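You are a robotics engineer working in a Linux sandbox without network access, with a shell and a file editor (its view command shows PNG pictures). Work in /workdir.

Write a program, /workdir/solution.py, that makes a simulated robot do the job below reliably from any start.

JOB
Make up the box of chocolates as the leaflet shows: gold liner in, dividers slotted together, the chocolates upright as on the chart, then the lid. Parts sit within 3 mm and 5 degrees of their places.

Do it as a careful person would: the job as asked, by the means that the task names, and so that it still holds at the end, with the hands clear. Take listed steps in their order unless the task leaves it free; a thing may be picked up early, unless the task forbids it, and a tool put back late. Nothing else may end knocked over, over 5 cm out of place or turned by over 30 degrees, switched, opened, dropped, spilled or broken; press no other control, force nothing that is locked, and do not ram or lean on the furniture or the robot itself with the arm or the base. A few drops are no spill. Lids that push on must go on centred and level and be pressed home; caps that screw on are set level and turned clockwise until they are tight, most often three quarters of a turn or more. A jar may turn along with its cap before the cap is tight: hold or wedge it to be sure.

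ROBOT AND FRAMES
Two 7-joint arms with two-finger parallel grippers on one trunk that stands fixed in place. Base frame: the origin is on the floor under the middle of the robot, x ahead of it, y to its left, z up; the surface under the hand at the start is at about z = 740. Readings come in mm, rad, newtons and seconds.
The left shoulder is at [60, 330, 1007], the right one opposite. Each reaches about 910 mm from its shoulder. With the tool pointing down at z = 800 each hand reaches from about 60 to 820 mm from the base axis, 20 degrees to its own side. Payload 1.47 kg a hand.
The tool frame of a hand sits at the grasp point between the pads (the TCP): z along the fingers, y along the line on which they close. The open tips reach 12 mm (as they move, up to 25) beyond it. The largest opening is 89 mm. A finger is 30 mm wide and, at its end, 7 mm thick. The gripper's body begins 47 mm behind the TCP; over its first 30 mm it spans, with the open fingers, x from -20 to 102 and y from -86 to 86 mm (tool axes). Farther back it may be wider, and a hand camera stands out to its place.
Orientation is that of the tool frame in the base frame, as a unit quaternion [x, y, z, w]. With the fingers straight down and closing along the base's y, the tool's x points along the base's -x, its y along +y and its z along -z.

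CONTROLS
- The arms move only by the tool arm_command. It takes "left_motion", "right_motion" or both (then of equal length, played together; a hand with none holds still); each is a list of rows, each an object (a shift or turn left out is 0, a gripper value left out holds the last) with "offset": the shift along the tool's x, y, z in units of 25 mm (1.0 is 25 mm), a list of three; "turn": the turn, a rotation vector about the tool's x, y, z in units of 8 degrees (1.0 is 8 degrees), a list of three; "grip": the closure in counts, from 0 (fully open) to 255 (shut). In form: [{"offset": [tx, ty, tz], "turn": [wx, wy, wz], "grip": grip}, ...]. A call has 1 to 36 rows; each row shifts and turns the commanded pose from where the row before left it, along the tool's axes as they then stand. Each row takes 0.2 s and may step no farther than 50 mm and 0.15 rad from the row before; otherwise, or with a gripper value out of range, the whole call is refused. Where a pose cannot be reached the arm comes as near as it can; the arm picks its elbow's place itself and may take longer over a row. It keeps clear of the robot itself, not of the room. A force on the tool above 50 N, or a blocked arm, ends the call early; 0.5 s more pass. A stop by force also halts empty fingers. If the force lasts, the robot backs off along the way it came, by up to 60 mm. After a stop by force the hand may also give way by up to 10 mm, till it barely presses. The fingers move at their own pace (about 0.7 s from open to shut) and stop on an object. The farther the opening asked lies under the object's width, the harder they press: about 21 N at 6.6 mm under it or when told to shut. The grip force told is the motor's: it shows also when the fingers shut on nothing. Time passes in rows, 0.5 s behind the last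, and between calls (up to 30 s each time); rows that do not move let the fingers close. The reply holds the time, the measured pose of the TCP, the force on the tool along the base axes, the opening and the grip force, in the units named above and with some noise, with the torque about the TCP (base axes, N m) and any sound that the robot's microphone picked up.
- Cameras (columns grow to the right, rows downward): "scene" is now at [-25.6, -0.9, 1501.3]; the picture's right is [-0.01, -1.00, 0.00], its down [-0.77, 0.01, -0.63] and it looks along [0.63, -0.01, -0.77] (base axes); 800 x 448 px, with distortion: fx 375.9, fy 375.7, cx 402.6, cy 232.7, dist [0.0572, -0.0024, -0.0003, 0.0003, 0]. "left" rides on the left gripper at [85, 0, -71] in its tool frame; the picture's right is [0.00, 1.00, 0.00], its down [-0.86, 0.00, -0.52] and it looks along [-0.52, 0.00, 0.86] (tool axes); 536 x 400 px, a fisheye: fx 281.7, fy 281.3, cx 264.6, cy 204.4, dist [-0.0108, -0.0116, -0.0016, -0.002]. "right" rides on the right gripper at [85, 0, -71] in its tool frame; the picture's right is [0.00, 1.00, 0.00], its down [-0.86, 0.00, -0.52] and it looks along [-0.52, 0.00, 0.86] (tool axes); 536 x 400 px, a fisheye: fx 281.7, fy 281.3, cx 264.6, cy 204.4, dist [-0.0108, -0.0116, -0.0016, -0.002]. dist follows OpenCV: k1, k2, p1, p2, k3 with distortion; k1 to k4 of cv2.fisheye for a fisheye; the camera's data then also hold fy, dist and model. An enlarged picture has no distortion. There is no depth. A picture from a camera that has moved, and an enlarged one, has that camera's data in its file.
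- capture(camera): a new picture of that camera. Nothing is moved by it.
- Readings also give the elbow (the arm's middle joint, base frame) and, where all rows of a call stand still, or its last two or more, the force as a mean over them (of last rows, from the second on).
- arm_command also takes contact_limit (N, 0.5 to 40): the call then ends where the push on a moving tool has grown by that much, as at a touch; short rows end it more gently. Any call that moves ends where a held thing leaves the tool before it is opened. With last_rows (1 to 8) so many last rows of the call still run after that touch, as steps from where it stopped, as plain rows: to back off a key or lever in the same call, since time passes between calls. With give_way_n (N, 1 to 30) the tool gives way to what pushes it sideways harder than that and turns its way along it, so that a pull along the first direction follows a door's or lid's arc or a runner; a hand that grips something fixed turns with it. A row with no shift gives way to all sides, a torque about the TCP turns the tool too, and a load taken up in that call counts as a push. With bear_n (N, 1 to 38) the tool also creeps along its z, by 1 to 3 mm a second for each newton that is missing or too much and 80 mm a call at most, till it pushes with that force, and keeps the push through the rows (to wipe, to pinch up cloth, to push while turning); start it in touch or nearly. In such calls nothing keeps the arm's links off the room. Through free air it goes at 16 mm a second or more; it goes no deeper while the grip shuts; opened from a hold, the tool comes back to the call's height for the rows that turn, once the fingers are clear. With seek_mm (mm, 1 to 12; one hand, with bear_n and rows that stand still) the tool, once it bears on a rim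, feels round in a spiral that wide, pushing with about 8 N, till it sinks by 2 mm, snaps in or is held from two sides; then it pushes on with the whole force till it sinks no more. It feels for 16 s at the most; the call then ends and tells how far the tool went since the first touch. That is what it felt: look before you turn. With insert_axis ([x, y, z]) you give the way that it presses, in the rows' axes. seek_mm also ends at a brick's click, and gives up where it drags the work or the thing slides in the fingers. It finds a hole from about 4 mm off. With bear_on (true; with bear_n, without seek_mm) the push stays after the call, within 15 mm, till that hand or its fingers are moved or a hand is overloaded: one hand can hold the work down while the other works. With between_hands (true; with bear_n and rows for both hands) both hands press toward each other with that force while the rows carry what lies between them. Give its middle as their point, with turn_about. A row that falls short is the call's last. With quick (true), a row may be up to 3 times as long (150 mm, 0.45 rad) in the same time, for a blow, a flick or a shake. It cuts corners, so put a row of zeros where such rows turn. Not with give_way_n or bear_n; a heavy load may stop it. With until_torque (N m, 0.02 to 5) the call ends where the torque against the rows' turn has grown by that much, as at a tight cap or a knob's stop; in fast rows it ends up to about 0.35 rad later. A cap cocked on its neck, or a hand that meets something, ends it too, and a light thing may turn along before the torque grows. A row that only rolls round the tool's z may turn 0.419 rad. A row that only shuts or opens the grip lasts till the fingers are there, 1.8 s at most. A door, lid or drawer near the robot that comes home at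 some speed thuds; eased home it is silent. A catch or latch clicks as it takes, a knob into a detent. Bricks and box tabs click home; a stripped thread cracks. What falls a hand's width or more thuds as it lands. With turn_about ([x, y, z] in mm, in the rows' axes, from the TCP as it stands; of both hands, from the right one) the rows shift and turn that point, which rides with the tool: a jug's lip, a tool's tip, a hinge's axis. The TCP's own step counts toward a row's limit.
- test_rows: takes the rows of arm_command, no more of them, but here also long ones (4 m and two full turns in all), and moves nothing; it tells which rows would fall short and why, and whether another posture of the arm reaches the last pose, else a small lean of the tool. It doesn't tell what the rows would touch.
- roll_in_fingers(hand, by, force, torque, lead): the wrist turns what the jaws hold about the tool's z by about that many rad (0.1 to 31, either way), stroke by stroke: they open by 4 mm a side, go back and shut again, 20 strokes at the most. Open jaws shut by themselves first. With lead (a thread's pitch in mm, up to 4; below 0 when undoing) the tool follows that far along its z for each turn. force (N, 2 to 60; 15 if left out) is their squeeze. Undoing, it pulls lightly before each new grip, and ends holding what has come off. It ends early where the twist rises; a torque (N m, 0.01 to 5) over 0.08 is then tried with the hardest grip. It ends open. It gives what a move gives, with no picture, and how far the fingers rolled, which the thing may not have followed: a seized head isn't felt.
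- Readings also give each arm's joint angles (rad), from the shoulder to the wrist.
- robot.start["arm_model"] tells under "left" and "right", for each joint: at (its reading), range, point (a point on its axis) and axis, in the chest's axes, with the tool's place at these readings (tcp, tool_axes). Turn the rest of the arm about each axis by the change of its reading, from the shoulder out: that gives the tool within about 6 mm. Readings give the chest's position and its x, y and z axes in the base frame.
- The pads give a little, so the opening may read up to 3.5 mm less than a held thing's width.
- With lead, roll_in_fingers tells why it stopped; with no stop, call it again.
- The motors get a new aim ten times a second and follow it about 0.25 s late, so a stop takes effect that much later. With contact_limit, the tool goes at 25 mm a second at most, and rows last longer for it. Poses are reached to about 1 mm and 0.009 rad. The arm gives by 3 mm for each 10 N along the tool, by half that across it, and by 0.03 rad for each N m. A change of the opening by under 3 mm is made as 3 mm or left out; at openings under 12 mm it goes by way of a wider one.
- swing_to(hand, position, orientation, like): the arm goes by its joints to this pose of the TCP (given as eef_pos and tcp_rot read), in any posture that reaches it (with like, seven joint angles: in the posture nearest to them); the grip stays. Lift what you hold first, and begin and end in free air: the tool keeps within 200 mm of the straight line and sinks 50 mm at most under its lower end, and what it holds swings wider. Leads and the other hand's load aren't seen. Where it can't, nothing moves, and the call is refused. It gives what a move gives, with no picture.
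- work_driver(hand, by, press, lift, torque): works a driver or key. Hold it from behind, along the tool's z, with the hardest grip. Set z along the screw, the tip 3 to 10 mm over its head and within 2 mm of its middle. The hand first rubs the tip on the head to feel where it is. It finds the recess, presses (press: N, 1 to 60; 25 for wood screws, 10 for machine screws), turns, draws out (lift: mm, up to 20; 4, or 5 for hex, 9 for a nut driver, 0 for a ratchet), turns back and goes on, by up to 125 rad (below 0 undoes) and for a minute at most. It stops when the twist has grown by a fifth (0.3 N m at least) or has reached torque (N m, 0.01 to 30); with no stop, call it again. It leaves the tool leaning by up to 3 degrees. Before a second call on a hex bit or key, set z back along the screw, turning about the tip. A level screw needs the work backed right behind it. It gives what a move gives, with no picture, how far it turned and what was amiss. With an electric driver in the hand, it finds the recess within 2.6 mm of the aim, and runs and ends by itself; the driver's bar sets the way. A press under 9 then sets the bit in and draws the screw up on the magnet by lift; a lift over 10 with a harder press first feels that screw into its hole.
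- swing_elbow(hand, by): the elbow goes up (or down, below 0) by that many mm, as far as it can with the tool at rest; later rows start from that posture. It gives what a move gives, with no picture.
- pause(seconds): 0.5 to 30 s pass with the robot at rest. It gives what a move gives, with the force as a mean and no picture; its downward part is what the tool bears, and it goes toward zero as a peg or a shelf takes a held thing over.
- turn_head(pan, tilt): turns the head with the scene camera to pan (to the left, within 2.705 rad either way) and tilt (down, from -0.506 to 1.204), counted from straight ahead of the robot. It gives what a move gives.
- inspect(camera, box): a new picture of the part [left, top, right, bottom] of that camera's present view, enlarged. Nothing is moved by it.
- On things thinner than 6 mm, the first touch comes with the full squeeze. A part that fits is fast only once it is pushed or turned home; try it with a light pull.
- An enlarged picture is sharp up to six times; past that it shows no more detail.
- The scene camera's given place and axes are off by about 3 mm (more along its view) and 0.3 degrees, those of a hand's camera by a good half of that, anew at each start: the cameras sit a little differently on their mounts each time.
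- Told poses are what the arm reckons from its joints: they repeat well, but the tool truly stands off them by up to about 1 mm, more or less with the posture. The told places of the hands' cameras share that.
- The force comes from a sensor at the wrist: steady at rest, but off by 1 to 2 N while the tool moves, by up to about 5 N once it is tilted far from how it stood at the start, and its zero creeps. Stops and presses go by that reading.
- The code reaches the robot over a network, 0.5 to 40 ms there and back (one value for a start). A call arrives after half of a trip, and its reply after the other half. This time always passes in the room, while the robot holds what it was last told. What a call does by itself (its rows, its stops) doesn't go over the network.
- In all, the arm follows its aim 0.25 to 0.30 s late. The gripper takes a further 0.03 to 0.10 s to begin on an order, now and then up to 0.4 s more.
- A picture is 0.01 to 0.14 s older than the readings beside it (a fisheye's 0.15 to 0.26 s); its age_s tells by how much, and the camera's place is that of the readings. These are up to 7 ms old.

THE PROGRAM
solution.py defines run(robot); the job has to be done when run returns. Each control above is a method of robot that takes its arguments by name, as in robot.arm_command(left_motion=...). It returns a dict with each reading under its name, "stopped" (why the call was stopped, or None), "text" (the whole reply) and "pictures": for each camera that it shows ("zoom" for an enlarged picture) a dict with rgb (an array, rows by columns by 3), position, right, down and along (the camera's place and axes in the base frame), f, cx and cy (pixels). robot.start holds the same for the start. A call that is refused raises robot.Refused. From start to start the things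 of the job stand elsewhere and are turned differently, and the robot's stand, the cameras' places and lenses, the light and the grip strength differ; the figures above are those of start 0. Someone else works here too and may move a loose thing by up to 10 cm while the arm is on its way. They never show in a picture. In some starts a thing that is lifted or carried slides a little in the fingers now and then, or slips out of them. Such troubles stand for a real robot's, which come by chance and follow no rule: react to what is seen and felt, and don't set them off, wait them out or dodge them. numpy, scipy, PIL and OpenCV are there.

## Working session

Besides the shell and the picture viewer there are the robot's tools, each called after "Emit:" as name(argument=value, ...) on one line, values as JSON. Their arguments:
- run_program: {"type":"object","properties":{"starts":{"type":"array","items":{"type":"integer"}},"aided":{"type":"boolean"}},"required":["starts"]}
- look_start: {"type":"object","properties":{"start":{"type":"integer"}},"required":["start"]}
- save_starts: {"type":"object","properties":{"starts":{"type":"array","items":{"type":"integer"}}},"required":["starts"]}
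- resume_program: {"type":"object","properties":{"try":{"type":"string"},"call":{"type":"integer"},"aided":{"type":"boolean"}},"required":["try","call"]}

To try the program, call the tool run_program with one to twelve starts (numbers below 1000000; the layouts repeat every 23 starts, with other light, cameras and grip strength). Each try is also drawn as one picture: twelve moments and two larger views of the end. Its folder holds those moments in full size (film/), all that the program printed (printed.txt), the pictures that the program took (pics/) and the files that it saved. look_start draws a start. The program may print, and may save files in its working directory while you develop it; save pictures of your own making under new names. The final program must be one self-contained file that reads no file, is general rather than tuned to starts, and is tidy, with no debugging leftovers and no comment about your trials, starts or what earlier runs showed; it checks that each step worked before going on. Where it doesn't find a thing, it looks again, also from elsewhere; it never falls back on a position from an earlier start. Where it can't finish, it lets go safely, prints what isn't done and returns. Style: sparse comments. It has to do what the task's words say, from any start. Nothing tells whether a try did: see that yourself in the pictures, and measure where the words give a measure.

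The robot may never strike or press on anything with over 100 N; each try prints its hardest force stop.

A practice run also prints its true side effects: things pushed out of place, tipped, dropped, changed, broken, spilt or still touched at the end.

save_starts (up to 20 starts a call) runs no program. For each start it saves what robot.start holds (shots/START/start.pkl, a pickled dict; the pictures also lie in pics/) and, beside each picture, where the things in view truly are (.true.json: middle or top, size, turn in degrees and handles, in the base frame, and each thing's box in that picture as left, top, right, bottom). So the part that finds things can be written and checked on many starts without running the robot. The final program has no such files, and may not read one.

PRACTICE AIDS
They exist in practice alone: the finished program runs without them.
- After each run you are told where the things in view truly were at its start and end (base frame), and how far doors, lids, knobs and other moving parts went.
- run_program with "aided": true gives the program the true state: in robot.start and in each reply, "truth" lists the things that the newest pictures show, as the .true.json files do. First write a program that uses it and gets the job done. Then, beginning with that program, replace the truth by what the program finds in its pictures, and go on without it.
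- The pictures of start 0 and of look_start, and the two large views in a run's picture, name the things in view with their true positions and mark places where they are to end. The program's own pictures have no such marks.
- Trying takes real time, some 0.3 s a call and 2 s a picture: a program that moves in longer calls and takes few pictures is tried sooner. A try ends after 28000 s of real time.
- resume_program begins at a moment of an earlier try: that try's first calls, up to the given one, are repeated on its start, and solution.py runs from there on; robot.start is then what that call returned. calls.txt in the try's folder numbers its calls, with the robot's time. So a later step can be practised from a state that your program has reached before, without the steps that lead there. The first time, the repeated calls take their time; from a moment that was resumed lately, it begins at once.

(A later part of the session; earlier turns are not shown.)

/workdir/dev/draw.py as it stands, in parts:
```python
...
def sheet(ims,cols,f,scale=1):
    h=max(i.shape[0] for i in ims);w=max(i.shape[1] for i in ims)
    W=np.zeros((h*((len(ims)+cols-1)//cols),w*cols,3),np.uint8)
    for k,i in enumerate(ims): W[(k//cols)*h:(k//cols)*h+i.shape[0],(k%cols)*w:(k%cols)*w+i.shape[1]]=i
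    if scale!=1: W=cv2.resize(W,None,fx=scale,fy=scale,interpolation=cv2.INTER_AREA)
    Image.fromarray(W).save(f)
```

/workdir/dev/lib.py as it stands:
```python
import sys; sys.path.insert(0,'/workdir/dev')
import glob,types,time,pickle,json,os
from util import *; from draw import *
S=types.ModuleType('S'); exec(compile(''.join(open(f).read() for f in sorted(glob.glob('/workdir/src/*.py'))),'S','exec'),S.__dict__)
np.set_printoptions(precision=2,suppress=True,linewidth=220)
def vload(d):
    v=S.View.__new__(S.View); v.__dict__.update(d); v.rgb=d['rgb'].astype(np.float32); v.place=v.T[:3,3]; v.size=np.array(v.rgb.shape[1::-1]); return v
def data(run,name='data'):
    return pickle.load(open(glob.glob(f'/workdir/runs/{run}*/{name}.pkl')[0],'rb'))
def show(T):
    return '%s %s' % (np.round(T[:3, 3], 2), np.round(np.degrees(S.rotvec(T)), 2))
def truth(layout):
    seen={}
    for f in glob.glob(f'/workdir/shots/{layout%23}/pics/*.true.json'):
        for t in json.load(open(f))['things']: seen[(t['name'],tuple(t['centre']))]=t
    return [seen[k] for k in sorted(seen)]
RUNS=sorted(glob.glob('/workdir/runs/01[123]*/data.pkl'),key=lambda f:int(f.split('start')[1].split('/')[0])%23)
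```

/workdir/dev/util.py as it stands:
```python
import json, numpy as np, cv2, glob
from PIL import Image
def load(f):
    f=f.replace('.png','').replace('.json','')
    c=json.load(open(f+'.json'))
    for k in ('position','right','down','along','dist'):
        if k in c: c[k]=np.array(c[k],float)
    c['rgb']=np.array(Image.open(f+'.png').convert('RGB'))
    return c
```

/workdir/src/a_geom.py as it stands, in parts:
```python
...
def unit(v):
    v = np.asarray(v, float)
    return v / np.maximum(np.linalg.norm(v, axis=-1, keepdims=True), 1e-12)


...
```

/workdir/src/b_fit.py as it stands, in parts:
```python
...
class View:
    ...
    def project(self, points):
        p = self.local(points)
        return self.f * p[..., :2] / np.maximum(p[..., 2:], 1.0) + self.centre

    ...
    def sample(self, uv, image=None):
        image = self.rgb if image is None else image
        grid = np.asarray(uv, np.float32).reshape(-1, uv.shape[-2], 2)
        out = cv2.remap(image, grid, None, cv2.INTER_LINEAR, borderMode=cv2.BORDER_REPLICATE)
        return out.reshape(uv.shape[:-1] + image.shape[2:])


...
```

Emit:
run_program(starts=[49,51,55,60,64,71])

```text
start 49: the program ran to its end; ended at 74 s after 61 calls; force stops 0; side effects: none; picture: runs/014_start49/film.png
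truly, at the start (base frame, mm): red box bottom middle [585.0, -70.0, 754.0], turned -90.0 degrees; gold liner middle [737.0, 180.0, 758.0], turned -90.0 degrees; long divider middle [620.0, -330.0, 762.0], turned -90.0 degrees; long divider middle [650.0, -330.0, 762.0], turned -90.0 degrees; short divider middle [530.0, -330.0, 762.0], turned -90.0 degrees; short divider middle [560.0, -330.0, 762.0], turned -90.0 degrees; short divider middle [590.0, -330.0, 762.0], turned -90.0 degrees; raspberry chocolate middle [423.0, 11.0, 753.0], turned 136.0 degrees; white chocolate middle [381.0, 217.0, 750.0], turned -146.0 degrees; green tea chocolate middle [513.0, 155.0, 758.0], turned -133.0 degrees; dark chocolate middle [560.0, 325.0, 758.0], turned -90.0 degrees; gold foil chocolate middle [390.0, 21.0, 750.0], turned -47.0 degrees; strawberry chocolate middle [569.0, 177.0, 758.0], turned -4.0 degrees; strawberry chocolate middle [631.0, 293.0, 758.0], turned -100.0 degrees; gold foil chocolate middle [737.0, -116.0, 760.0], turned -93.0 degrees; dark chocolate middle [691.0, 332.0, 758.0], turned 69.0 degrees
truly, at the end (base frame, mm): red box bottom middle [585.0, -70.0, 754.0], turned -90.0 degrees; gold liner middle [737.0, 180.0, 758.0], turned -90.0 degrees; long divider middle [620.0, -330.0, 762.0], turned -90.0 degrees; long divider middle [650.0, -330.0, 762.0], turned -90.0 degrees; short divider middle [530.0, -330.0, 762.0], turned -90.0 degrees; short divider middle [560.0, -330.0, 762.0], turned -90.0 degrees; short divider middle [590.0, -330.0, 762.0], turned -90.0 degrees; raspberry chocolate middle [423.0, 11.0, 753.0], turned 136.0 degrees; white chocolate middle [381.0, 217.0, 750.0], turned -146.0 degrees; green tea chocolate middle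 [513.0, 155.0, 758.0], turned -133.0 degrees; dark chocolate middle [560.0, 325.0, 758.0], turned -90.0 degrees; gold foil chocolate middle [390.0, 21.0, 750.0], turned -47.0 degrees; strawberry chocolate middle [569.0, 177.0, 758.0], turned -4.0 degrees; strawberry chocolate middle [631.0, 293.0, 758.0], turned -100.0 degrees; gold foil chocolate middle [737.0, -116.0, 760.0], turned -93.0 degrees; dark chocolate middle [691.0, 332.0, 758.0], turned 69.0 degrees

start 51: the program ran to its end; ended at 72 s after 61 calls; force stops 0; side effects: none; picture: runs/014_start51/film.png
truly, at the start (base frame, mm): red box bottom middle [581.0, 76.0, 754.0], turned 159.0 degrees; gold liner middle [787.0, 330.0, 758.0], turned -90.0 degrees; long divider middle [670.0, -180.0, 762.0], turned -90.0 degrees; long divider middle [700.0, -180.0, 762.0], turned -90.0 degrees; short divider middle [580.0, -180.0, 762.0], turned -90.0 degrees; short divider middle [610.0, -180.0, 762.0], turned -90.0 degrees; short divider middle [640.0, -180.0, 762.0], turned -90.0 degrees; raspberry chocolate middle [590.0, 312.0, 758.0], turned 117.0 degrees; white chocolate middle [637.0, 419.0, 758.0], turned 4.0 degrees; green tea chocolate middle [485.0, 275.0, 750.0], turned -36.0 degrees; dark chocolate middle [580.0, 496.0, 758.0], turned -60.0 degrees; gold foil chocolate middle [613.0, 249.0, 758.0], turned -50.0 degrees; strawberry chocolate middle [631.0, 362.0, 758.0], turned 100.0 degrees; strawberry chocolate middle [512.0, 350.0, 754.0], turned 99.0 degrees; gold foil chocolate middle [723.0, 34.0, 760.0], turned -47.0 degrees; dark chocolate middle [824.0, 449.0, 758.0], turned 157.0 degrees
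truly, at the end (base frame, mm): red box bottom middle [581.0, 76.0, 754.0], turned 159.0 degrees; gold liner middle [787.0, 330.0, 758.0], turned -90.0 degrees; long divider middle [670.0, -180.0, 762.0], turned -90.0 degrees; long divider middle [700.0, -180.0, 762.0], turned -90.0 degrees; short divider middle [580.0, -180.0, 762.0], turned -90.0 degrees; short divider middle [610.0, -180.0, 762.0], turned -90.0 degrees; short divider middle [640.0, -180.0, 762.0], turned -90.0 degrees; raspberry chocolate middle [590.0, 312.0, 758.0], turned 117.0 degrees; white chocolate middle [637.0, 419.0, 758.0], turned 4.0 degrees; green tea chocolate middle [485.0, 275.0, 750.0], turned -36.0 degrees; dark chocolate middle [580.0, 496.0, 758.0], turned -60.0 degrees; gold foil chocolate middle [613.0, 249.0, 758.0], turned -50.0 degrees; strawberry chocolate middle [631.0, 362.0, 758.0], turned 100.0 degrees; strawberry chocolate middle [512.0, 350.0, 754.0], turned 99.0 degrees; gold foil chocolate middle [723.0, 34.0, 760.0], turned -47.0 degrees; dark chocolate middle [824.0, 449.0, 758.0], turned 157.0 degrees

start 55: the program ran to its end; ended at 76 s after 61 calls; force stops 0; side effects: none; picture: runs/014_start55/film.png
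truly, at the start (base frame, mm): red box bottom middle [570.0, 50.0, 754.0], turned -6.0 degrees; gold liner middle [837.0, 230.0, 758.0], turned -90.0 degrees; long divider middle [720.0, -280.0, 762.0], turned -90.0 degrees; long divider middle [750.0, -280.0, 762.0], turned -90.0 degrees; short divider middle [630.0, -280.0, 762.0], turned -90.0 degrees; short divider middle [660.0, -280.0, 762.0], turned -90.0 degrees; short divider middle [690.0, -280.0, 762.0], turned -90.0 degrees; raspberry chocolate middle [500.0, 174.0, 750.0], turned 54.0 degrees; white chocolate middle [602.0, 313.0, 758.0], turned 10.0 degrees; green tea chocolate middle [601.0, 206.0, 758.0], turned 18.0 degrees; dark chocolate middle [660.0, 375.0, 758.0], turned -90.0 degrees; gold foil chocolate middle [597.0, 153.0, 758.0], turned 91.0 degrees; strawberry chocolate middle [504.0, 273.0, 750.0], turned -36.0 degrees; strawberry chocolate middle [717.0, 334.0, 758.0], turned 164.0 degrees; gold foil chocolate middle [895.0, -80.0, 760.0], turned 170.0 degrees; dark chocolate middle [845.0, 373.0, 758.0], turned 126.0 degrees
truly, at the end (base frame, mm): red box bottom middle [570.0, 50.0, 754.0], turned -6.0 degrees; gold liner middle [837.0, 230.0, 758.0], turned -90.0 degrees; long divider middle [720.0, -280.0, 762.0], turned -90.0 degrees; long divider middle [750.0, -280.0, 762.0], turned -90.0 degrees; short divider middle [630.0, -280.0, 762.0], turned -90.0 degrees; short divider middle [660.0, -280.0, 762.0], turned -90.0 degrees; short divider middle [690.0, -280.0, 762.0], turned -90.0 degrees; raspberry chocolate middle [500.0, 174.0, 750.0], turned 54.0 degrees; white chocolate middle [602.0, 313.0, 758.0], turned 10.0 degrees; green tea chocolate middle [601.0, 206.0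, 758.0], turned 18.0 degrees; dark chocolate middle [649.0, 311.0, 758.0], turned -107.0 degrees; gold foil chocolate middle [597.0, 153.0, 758.0], turned 91.0 degrees; strawberry chocolate middle [504.0, 273.0, 750.0], turned -36.0 degrees; strawberry chocolate middle [717.0, 334.0, 758.0], turned 164.0 degrees; gold foil chocolate middle [895.0, -80.0, 760.0], turned 170.0 degrees; dark chocolate middle [845.0, 373.0, 758.0], turned 126.0 degrees

start 60: the program ran to its end; ended at 71 s after 61 calls; force stops 0; side effects: none; picture: runs/014_start60/film.png
truly, at the start (base frame, mm): red box bottom middle [620.0, 82.0, 754.0], turned -77.0 degrees; gold liner middle [787.0, 330.0, 758.0], turned -90.0 degrees; long divider middle [670.0, -180.0, 762.0], turned -90.0 degrees; long divider middle [700.0, -180.0, 762.0], turned -90.0 degrees; short divider middle [580.0, -180.0, 762.0], turned -90.0 degrees; short divider middle [610.0, -180.0, 762.0], turned -90.0 degrees; short divider middle [640.0, -180.0, 762.0], turned -90.0 degrees; raspberry chocolate middle [580.0, 272.0, 758.0], turned -122.0 degrees; white chocolate middle [668.0, 428.0, 758.0], turned -176.0 degrees; green tea chocolate middle [462.0, 126.0, 750.0], turned 117.0 degrees; dark chocolate middle [610.0, 475.0, 758.0], turned -90.0 degrees; gold foil chocolate middle [463.0, 70.0, 750.0], turned 30.0 degrees; strawberry chocolate middle [580.0, 330.0, 758.0], turned -109.0 degrees; strawberry chocolate middle [515.0, 457.0, 755.0], turned 34.0 degrees; gold foil chocolate middle [799.0, 188.0, 758.0], turned -39.0 degrees; dark chocolate middle [763.0, 483.0, 758.0], turned -25.0 degrees
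truly, at the end (base frame, mm): red box bottom middle [620.0, 82.0, 754.0], turned -77.0 degrees; gold liner middle [787.0, 330.0, 758.0], turned -90.0 degrees; long divider middle [670.0, -180.0, 762.0], turned -90.0 degrees; long divider middle [700.0, -180.0, 762.0], turned -90.0 degrees; short divider middle [580.0, -180.0, 762.0], turned -90.0 degrees; short divider middle [610.0, -180.0, 762.0], turned -90.0 degrees; short divider middle [640.0, -180.0, 762.0], turned -90.0 degrees; raspberry chocolate middle [580.0, 272.0, 758.0], turned -122.0 degrees; white chocolate middle [668.0, 428.0, 758.0], turned -176.0 degrees; green tea chocolate middle [462.0, 126.0, 750.0], turned 117.0 degrees; dark chocolate middle [610.0, 475.0, 758.0], turned -90.0 degrees; gold foil chocolate middle [463.0, 70.0, 750.0], turned 30.0 degrees; strawberry chocolate middle [580.0, 330.0, 758.0], turned -109.0 degrees; strawberry chocolate middle [515.0, 457.0, 755.0], turned 34.0 degrees; gold foil chocolate middle [799.0, 188.0, 758.0], turned -39.0 degrees; dark chocolate middle [763.0, 483.0, 758.0], turned -25.0 degrees

start 64: the program ran to its end; ended at 70 s after 61 calls; force stops 0; side effects: none; picture: runs/014_start64/film.png
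truly, at the start (base frame, mm): red box bottom middle [635.0, 30.0, 754.0], turned -90.0 degrees; gold liner middle [787.0, 280.0, 758.0], turned -90.0 degrees; long divider middle [670.0, -230.0, 762.0], turned -90.0 degrees; long divider middle [700.0, -230.0, 762.0], turned -90.0 degrees; short divider middle [580.0, -230.0, 762.0], turned -90.0 degrees; short divider middle [610.0, -230.0, 762.0], turned -90.0 degrees; short divider middle [640.0, -230.0, 762.0], turned -90.0 degrees; raspberry chocolate middle [408.0, 219.0, 750.0], turned 153.0 degrees; white chocolate middle [513.0, 346.0, 754.0], turned 33.0 degrees; green tea chocolate middle [649.0, 259.0, 758.0], turned -126.0 degrees; dark chocolate middle [610.0, 425.0, 758.0], turned -90.0 degrees; gold foil chocolate middle [422.0, 47.0, 750.0], turned 76.0 degrees; strawberry chocolate middle [512.0, 415.0, 754.0], turned -143.0 degrees; strawberry chocolate middle [589.0, 308.0, 758.0], turned -43.0 degrees; gold foil chocolate middle [735.0, 93.0, 760.0], turned 107.0 degrees; dark chocolate middle [793.0, 398.0, 758.0], turned -52.0 degrees
truly, at the end (base frame, mm): red box bottom middle [635.0, 30.0, 754.0], turned -90.0 degrees; gold liner middle [787.0, 280.0, 758.0], turned -90.0 degrees; long divider middle [670.0, -230.0, 762.0], turned -90.0 degrees; long divider middle [700.0, -230.0, 762.0], turned -90.0 degrees; short divider middle [580.0, -230.0, 762.0], turned -90.0 degrees; short divider middle [610.0, -230.0, 762.0], turned -90.0 degrees; short divider middle [640.0, -230.0, 762.0], turned -90.0 degrees; raspberry chocolate middle [408.0, 219.0, 750.0], turned 153.0 degrees; white chocolate middle [513.0, 346.0, 754.0], turned 33.0 degrees; green tea chocolate middle [649.0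, 259.0, 758.0], turned -126.0 degrees; dark chocolate middle [610.0, 425.0, 758.0], turned -90.0 degrees; gold foil chocolate middle [422.0, 47.0, 750.0], turned 76.0 degrees; strawberry chocolate middle [512.0, 415.0, 754.0], turned -143.0 degrees; strawberry chocolate middle [589.0, 308.0, 758.0], turned -43.0 degrees; gold foil chocolate middle [735.0, 93.0, 760.0], turned 107.0 degrees; dark chocolate middle [793.0, 398.0, 758.0], turned -52.0 degrees

start 71: the program ran to its end; ended at 74 s after 61 calls; force stops 0; side effects: none; picture: runs/014_start71/film.png
truly, at the start (base frame, mm): red box bottom middle [554.0, -30.0, 753.0], turned 91.0 degrees; gold liner middle [905.0, 249.0, 758.0], turned 93.0 degrees; long divider middle [720.0, -330.0, 762.0], turned -90.0 degrees; long divider middle [750.0, -330.0, 762.0], turned -90.0 degrees; short divider middle [630.0, -330.0, 762.0], turned -90.0 degrees; short divider middle [660.0, -330.0, 762.0], turned -90.0 degrees; short divider middle [690.0, -330.0, 762.0], turned -90.0 degrees; raspberry chocolate middle [665.0, -69.0, 758.0], turned 51.0 degrees; white chocolate middle [579.0, 204.0, 758.0], turned 103.0 degrees; green tea chocolate middle [613.0, 99.0, 758.0], turned -65.0 degrees; dark chocolate middle [601.0, 347.0, 758.0], turned 50.0 degrees; gold foil chocolate middle [685.0, 83.0, 758.0], turned -73.0 degrees; strawberry chocolate middle [626.0, 266.0, 758.0], turned 140.0 degrees; strawberry chocolate middle [678.0, 278.0, 758.0], turned 104.0 degrees; gold foil chocolate middle [795.0, -177.0, 759.0], turned 156.0 degrees; dark chocolate middle [786.0, 298.0, 758.0], turned -40.0 degrees
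truly, at the end (base frame, mm): red box bottom middle [554.0, -30.0, 753.0], turned 91.0 degrees; gold liner middle [905.0, 249.0, 758.0], turned 93.0 degrees; long divider middle [720.0, -330.0, 762.0], turned -90.0 degrees; long divider middle [750.0, -330.0, 762.0], turned -90.0 degrees; short divider middle [630.0, -330.0, 762.0], turned -90.0 degrees; short divider middle [660.0, -330.0, 762.0], turned -90.0 degrees; short divider middle [690.0, -330.0, 762.0], turned -90.0 degrees; raspberry chocolate middle [665.0, -69.0, 758.0], turned 51.0 degrees; white chocolate middle [579.0, 204.0, 758.0], turned 103.0 degrees; green tea chocolate middle [613.0, 99.0, 758.0], turned -65.0 degrees; dark chocolate middle [601.0, 347.0, 758.0], turned 50.0 degrees; gold foil chocolate middle [685.0, 83.0, 758.0], turned -73.0 degrees; strawberry chocolate middle [626.0, 266.0, 758.0], turned 140.0 degrees; strawberry chocolate middle [678.0, 278.0, 758.0], turned 104.0 degrees; gold foil chocolate middle [795.0, -177.0, 759.0], turned 156.0 degrees; dark chocolate middle [786.0, 298.0, 758.0], turned -40.0 degrees
```

```bash
cd /workdir; cat runs/014_start55/log.txt; head -6 runs/014_start51/log.txt; cat > dev/a13.py <<'E'
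from lib import *
ims=[]
for f in sorted(glob.glob('/workdir/runs/014*/chocs.pkl')):
    for t,vs in pickle.load(open(f,'rb')):
        for v in vs: ims.append(cv2.resize(v['rgb'],(150,150),interpolation=cv2.INTER_AREA))
sheet(ims,12,'m1.png')
E
cd dev; python3 a13.py
```

```text
True [-1.04 -0.81  1.59]
[0.042, -0.716, -0.557, 2.457, -0.367, 1.337, 0.361]
[-0.246, -0.634, -0.34, 2.47, -0.211, 1.283, 0.204] (np.float64(0.4123105625617495), np.float64(0.004865319772168961))
True [ 0.64 -0.79  1.99]
[-0.583, -0.592, -0.072, 2.475, -0.04, 1.257, 0.04]
[-0.583, -0.593, -0.07, 2.477, -0.04, 1.257, 0.038] (np.float64(0.519615242270672), np.float64(0.004139713381616331))
dark chocolate [660. 375. 758.] 0 0.0 None (np.float64(2.1563858652847405), np.float64(0.007206082972678979)) [0.024, 0.616, -0.115, 1.648, 0.084, 0.878, 0.213] 0.26
dark chocolate [845. 373. 758.] 0 0.44 None (np.float64(0.458763996995056), np.float64(0.0010322424805116125)) [-0.03, 0.998, -0.04, 1.147, 0.054, 0.562, -0.028] 0.0
gold foil chocolate [597. 153. 758.] 0 0.0 None (np.float64(0.44721359549993256), np.float64(0.006637202209084024)) [0.293, 0.508, 0.026, 1.822, -0.01, 0.813, 0.183] 0.18
green tea chocolate [601. 206. 758.] 0 0.0 None (np.float64(0.7681145747868652), np.float64(0.0066847597228336525)) [0.183, 0.476, 0.045, 1.871, -0.023, 0.798, -0.194] -0.21
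raspberry chocolate [499. 174. 750.] 0 0.0 None (np.float64(1.0198039027185324), np.float64(0.007146921138868527)) [0.162, 0.251, 0.178, 2.25, -0.065, 0.649, -0.752] -0.8
strawberry chocolate [504. 274. 750.] 0 0.0 None (np.float64(0.8306623862917637), np.float64(0.006250462917801205)) [0.058, 0.202, 0.068, 2.323, -0.033, 0.618, 0.138] 0.11
strawberry chocolate [717. 334. 758.] 0 0.0 None (np.float64(1.4282856857085764), np.float64(0.004583078789251769)) [0.091, 0.815, -0.147, 1.307, 0.129, 1.026, 1.311] 1.38
white chocolate [602. 313. 758.] 0 0.0 None (np.float64(0.6928203230275115), np.float64(0.0007933536555926067)) [0.11, 0.442, -0.084, 1.932, 0.052, 0.771, 0.845] 0.88
gold foil chocolate [895. -80. 760.] 0 0.96 None (np.float64(0.503662829984001), np.float64(0.005020921444730328)) [0.372, 1.293, -0.044, 0.93, 0.595, -0.051, -0.522] 0.0
True [0.18 2.8  2.13]
[-0.354, -0.611, -0.258, 2.475, -0.152, 1.269, 0.15]
[-0.353, -0.613, -0.258, 2.475, -0.152, 1.269, 0.15] (np.float64(0.9949874371066519), np.float64(0.0029654472236885737))
True [0.8  0.42 3.89]
[-0.164, -0.648, -0.403, 2.466, -0.251, 1.297, 0.25]
[-0.328, -0.614, -0.278, 2.471, -0.164, 1.272, 0.164] (np.float64(0.6403124237433062), np.float64(0.0020578062714953884))
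```

View /workdir/dev/m1.png

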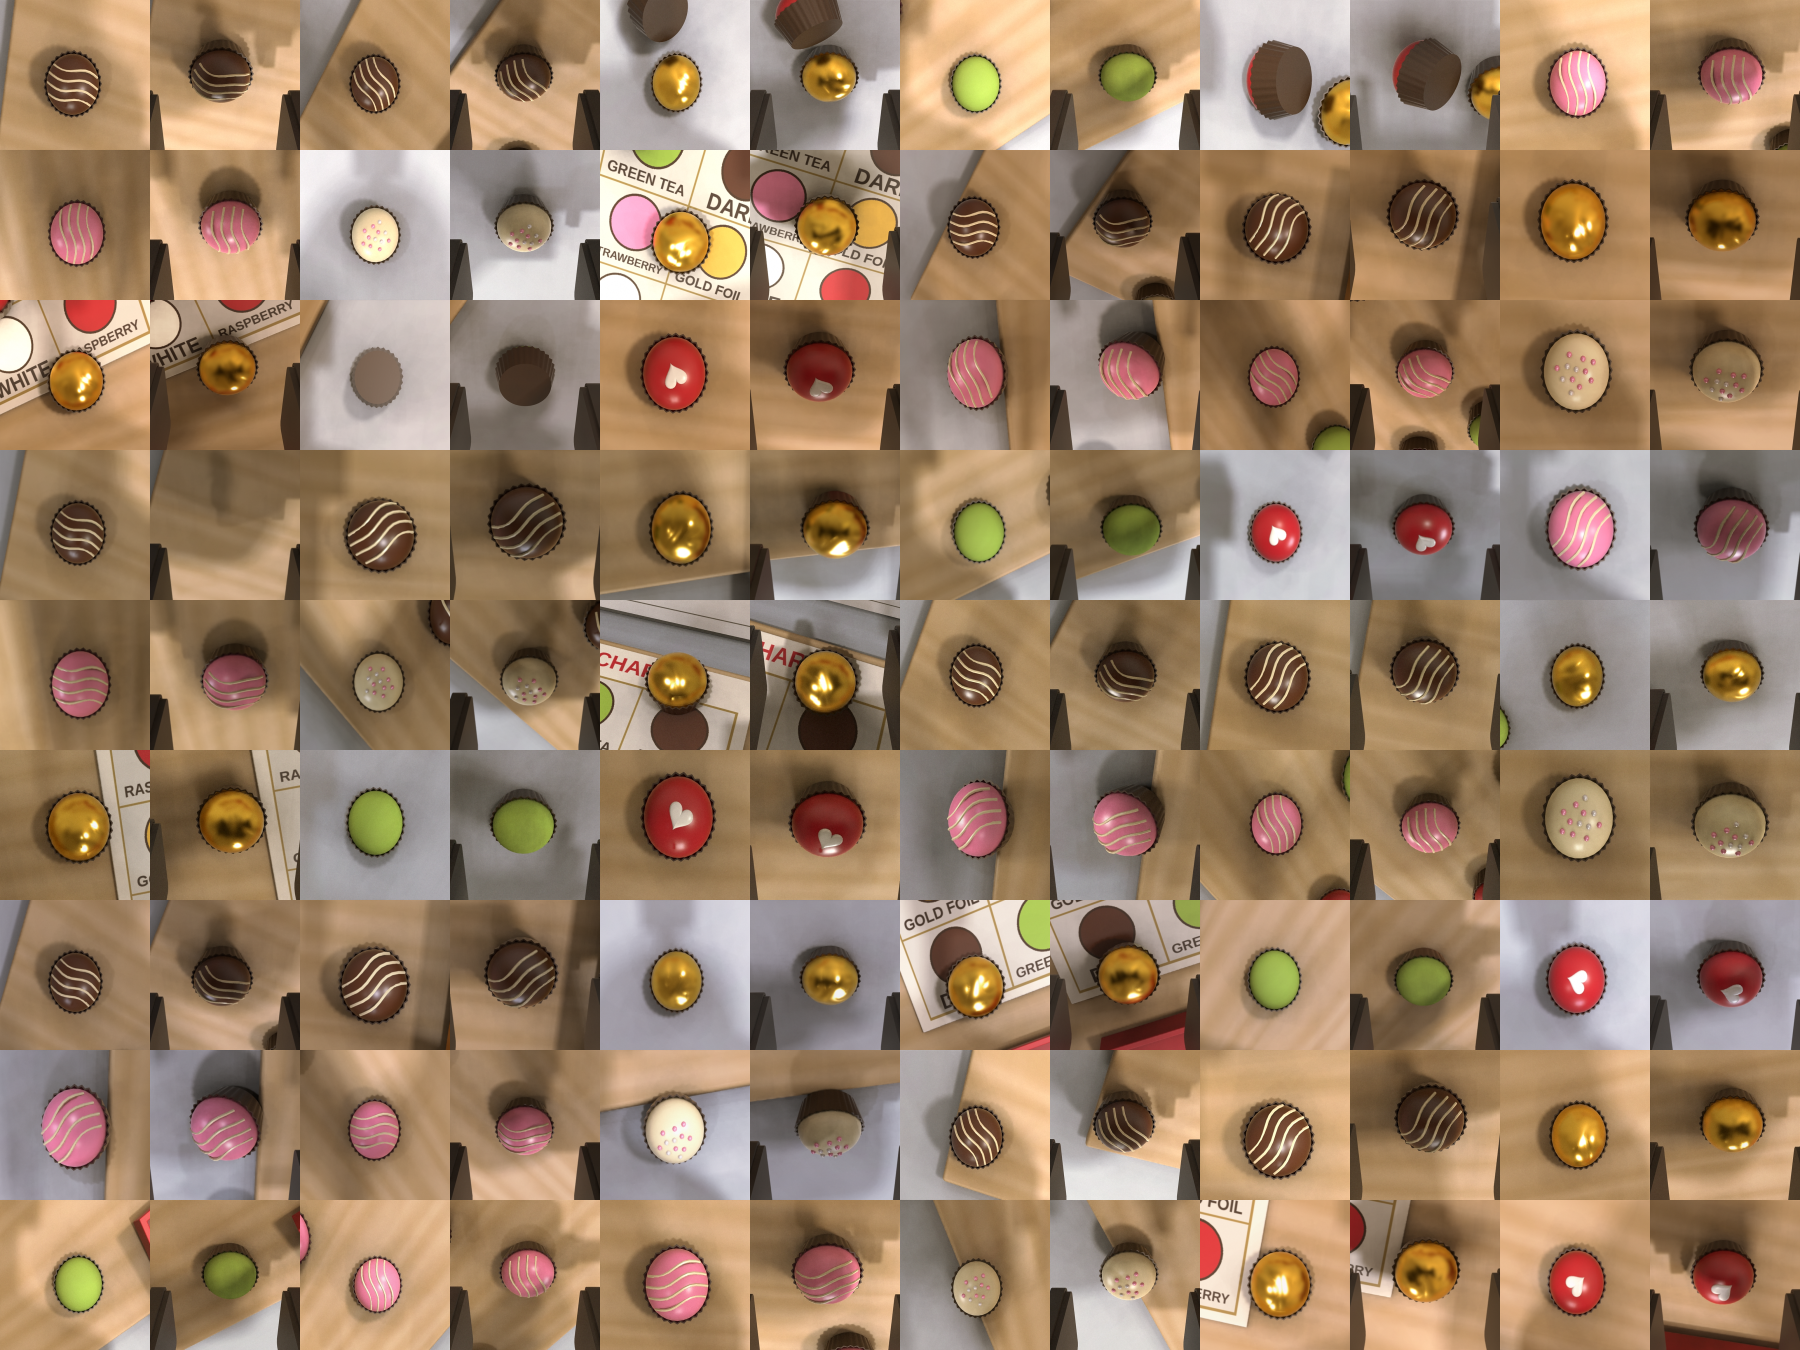

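```bash
cd /workdir
cat > dev/a14.py <<'E'
from lib import *
def patch(v,c,px=.4,n=128):
    w=S.unit(c-v.place); e1=S.unit(np.cross(v.T[:3,1],w)); e2=np.cross(w,e1)
    g=(np.arange(n)-(n-1)/2)*px
    return v.sample(v.project(c+g[None,:,None]*e1+g[:,None,None]*e2),cv2.GaussianBlur(v.rgb,(0,0),1.2))
rows={}
allc=[x for f in sorted(glob.glob('/workdir/runs/014*/chocs.pkl')) for x in pickle.load(open(f,'rb'))]
for t,vs in allc:
    c=np.array(t['centre'],float)
    for i,v in enumerate(map(vload,vs)):
        L=np.log(v.rgb+12); F=np.dstack([L[...,0]-L[...,1],L[...,1]-L[...,2],L.max(-1)])
        a=np.linspace(0,6.28,200); cs=np.c_[np.cos(a),np.sin(a),0*a]
        w=S.unit(c-v.place); e1=S.unit(np.cross(v.T[:3,1],w)); e2=np.cross(w,e1)
        bg=np.median(v.sample(v.project(c+19*(cs[:,:1]*e1+cs[:,1:2]*e2))[None],F)[0][:,2])
        def add(k,P):
            s=v.sample(v.project(P)[None],F)[0]-[0,0,bg]; rows.setdefault(k+str(i),[]).append(s)
        if t['tilt']==0:
            r=np.random.rand(200,1)**.5*9.5; add(t['name'][:5],c+cs*r+S.Z*(1.5+9*np.sqrt(1-(r/12.4)**2)))
            m=cs@-w>.45
            if m.any(): add('cup',c+cs[m]*12.2-S.Z*4.5)
        if t['tilt']==180: add('base',c+cs*np.random.rand(200,1)*8+10.5*S.Z)
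for k in sorted(rows):
    s=np.vstack(rows[k]); m=np.array([np.median(x,0) for x in rows[k]]); print('%-7s'%k,len(rows[k]),'p10',np.percentile(s,10,0),'med',np.median(s,0),'p90',np.percentile(s,90,0),' per-view med range',m.min(0),m.max(0))
t,vs=[x for x in allc if x[0]['tilt']==131][0]
t2,vs2=[x for x in allc if x[0]['tilt']==23][1]
sheet([cv2.resize(patch(vload(v),np.array(tt['centre'],float),.1,400).astype(np.uint8),None,fx=1,fy=1) for tt,vv in ((t,vs),(t2,vs2)) for v in vv],4,'m1.png')
E
cd dev; python3 a14.py
```

```text
base0   1 p10 [ 0.17  0.14 -0.41] med [ 0.18  0.15 -0.39] p90 [ 0.18  0.16 -0.36]  per-view med range [ 0.18  0.15 -0.39] [ 0.18  0.15 -0.39]
base1   1 p10 [ 0.25  0.24 -0.66] med [ 0.27  0.25 -0.64] p90 [ 0.28  0.26 -0.62]  per-view med range [ 0.27  0.25 -0.64] [ 0.27  0.25 -0.64]
cup0    1 p10 [ 0.31  0.23 -1.11] med [ 0.38  0.32 -1.04] p90 [ 0.44  0.4  -0.87]  per-view med range [ 0.38  0.32 -1.04] [ 0.38  0.32 -1.04]
cup1    37 p10 [ 0.1   0.11 -1.09] med [ 0.25  0.34 -0.82] p90 [ 0.3   0.39 -0.48]  per-view med range [ 0.08  0.09 -1.11] [ 0.42  0.4  -0.22]
dark 0  12 p10 [ 0.11  0.18 -0.66] med [ 0.35  0.26 -0.47] p90 [0.44 0.36 0.3 ]  per-view med range [ 0.31  0.21 -0.54] [ 0.4   0.3  -0.28]
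dark 1  12 p10 [ 0.13  0.18 -1.  ] med [ 0.28  0.27 -0.68] p90 [ 0.41  0.35 -0.  ]  per-view med range [ 0.19  0.21 -0.91] [ 0.33  0.32 -0.  ]
gold 0  10 p10 [ 0.17  0.75 -0.25] med [0.3  1.04 0.04] p90 [0.37 1.13 0.37]  per-view med range [ 0.29  0.98 -0.19] [0.35 1.11 0.16]
gold 1  10 p10 [ 0.23  0.71 -0.5 ] med [0.31 1.04 0.03] p90 [0.37 1.14 0.48]  per-view med range [ 0.28  0.92 -0.17] [0.38 1.12 0.31]
green0  5 p10 [-0.13  0.72 -0.14] med [-0.12  0.77 -0.01] p90 [-0.1   0.8   0.08]  per-view med range [-0.12  0.72 -0.04] [-0.11  0.79  0.08]
green1  5 p10 [-0.1   0.72 -0.4 ] med [-0.07  0.77 -0.18] p90 [-0.05  0.82  0.07]  per-view med range [-0.1   0.73 -0.35] [-0.06  0.79  0.07]
raspb0  5 p10 [ 0.09 -0.08 -0.03] med [1.14 0.02 0.13] p90 [1.32 0.11 0.33]  per-view med range [ 1.03 -0.07  0.06] [1.19 0.1  0.2 ]
raspb1  5 p10 [ 0.09 -0.02 -0.42] med [ 0.88  0.05 -0.16] p90 [1.24 0.15 0.26]  per-view med range [ 0.82 -0.   -0.34] [0.93 0.14 0.18]
straw0  9 p10 [ 0.12 -0.18  0.12] med [ 0.51 -0.09  0.22] p90 [0.59 0.21 0.34]  per-view med range [ 0.34 -0.17  0.19] [ 0.6  -0.02  0.34]
straw1  9 p10 [ 0.16 -0.13 -0.14] med [ 0.53 -0.06  0.07] p90 [0.59 0.24 0.28]  per-view med range [ 0.49 -0.12 -0.06] [ 0.6  -0.03  0.24]
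white0  5 p10 [0.08 0.1  0.18] med [0.12 0.25 0.28] p90 [0.21 0.29 0.4 ]  per-view med range [0.09 0.22 0.22] [0.17 0.27 0.35]
white1  5 p10 [ 0.11  0.11 -0.17] med [ 0.14  0.28 -0.02] p90 [0.24 0.34 0.23]  per-view med range [ 0.13  0.24 -0.15] [0.2  0.33 0.13]
```

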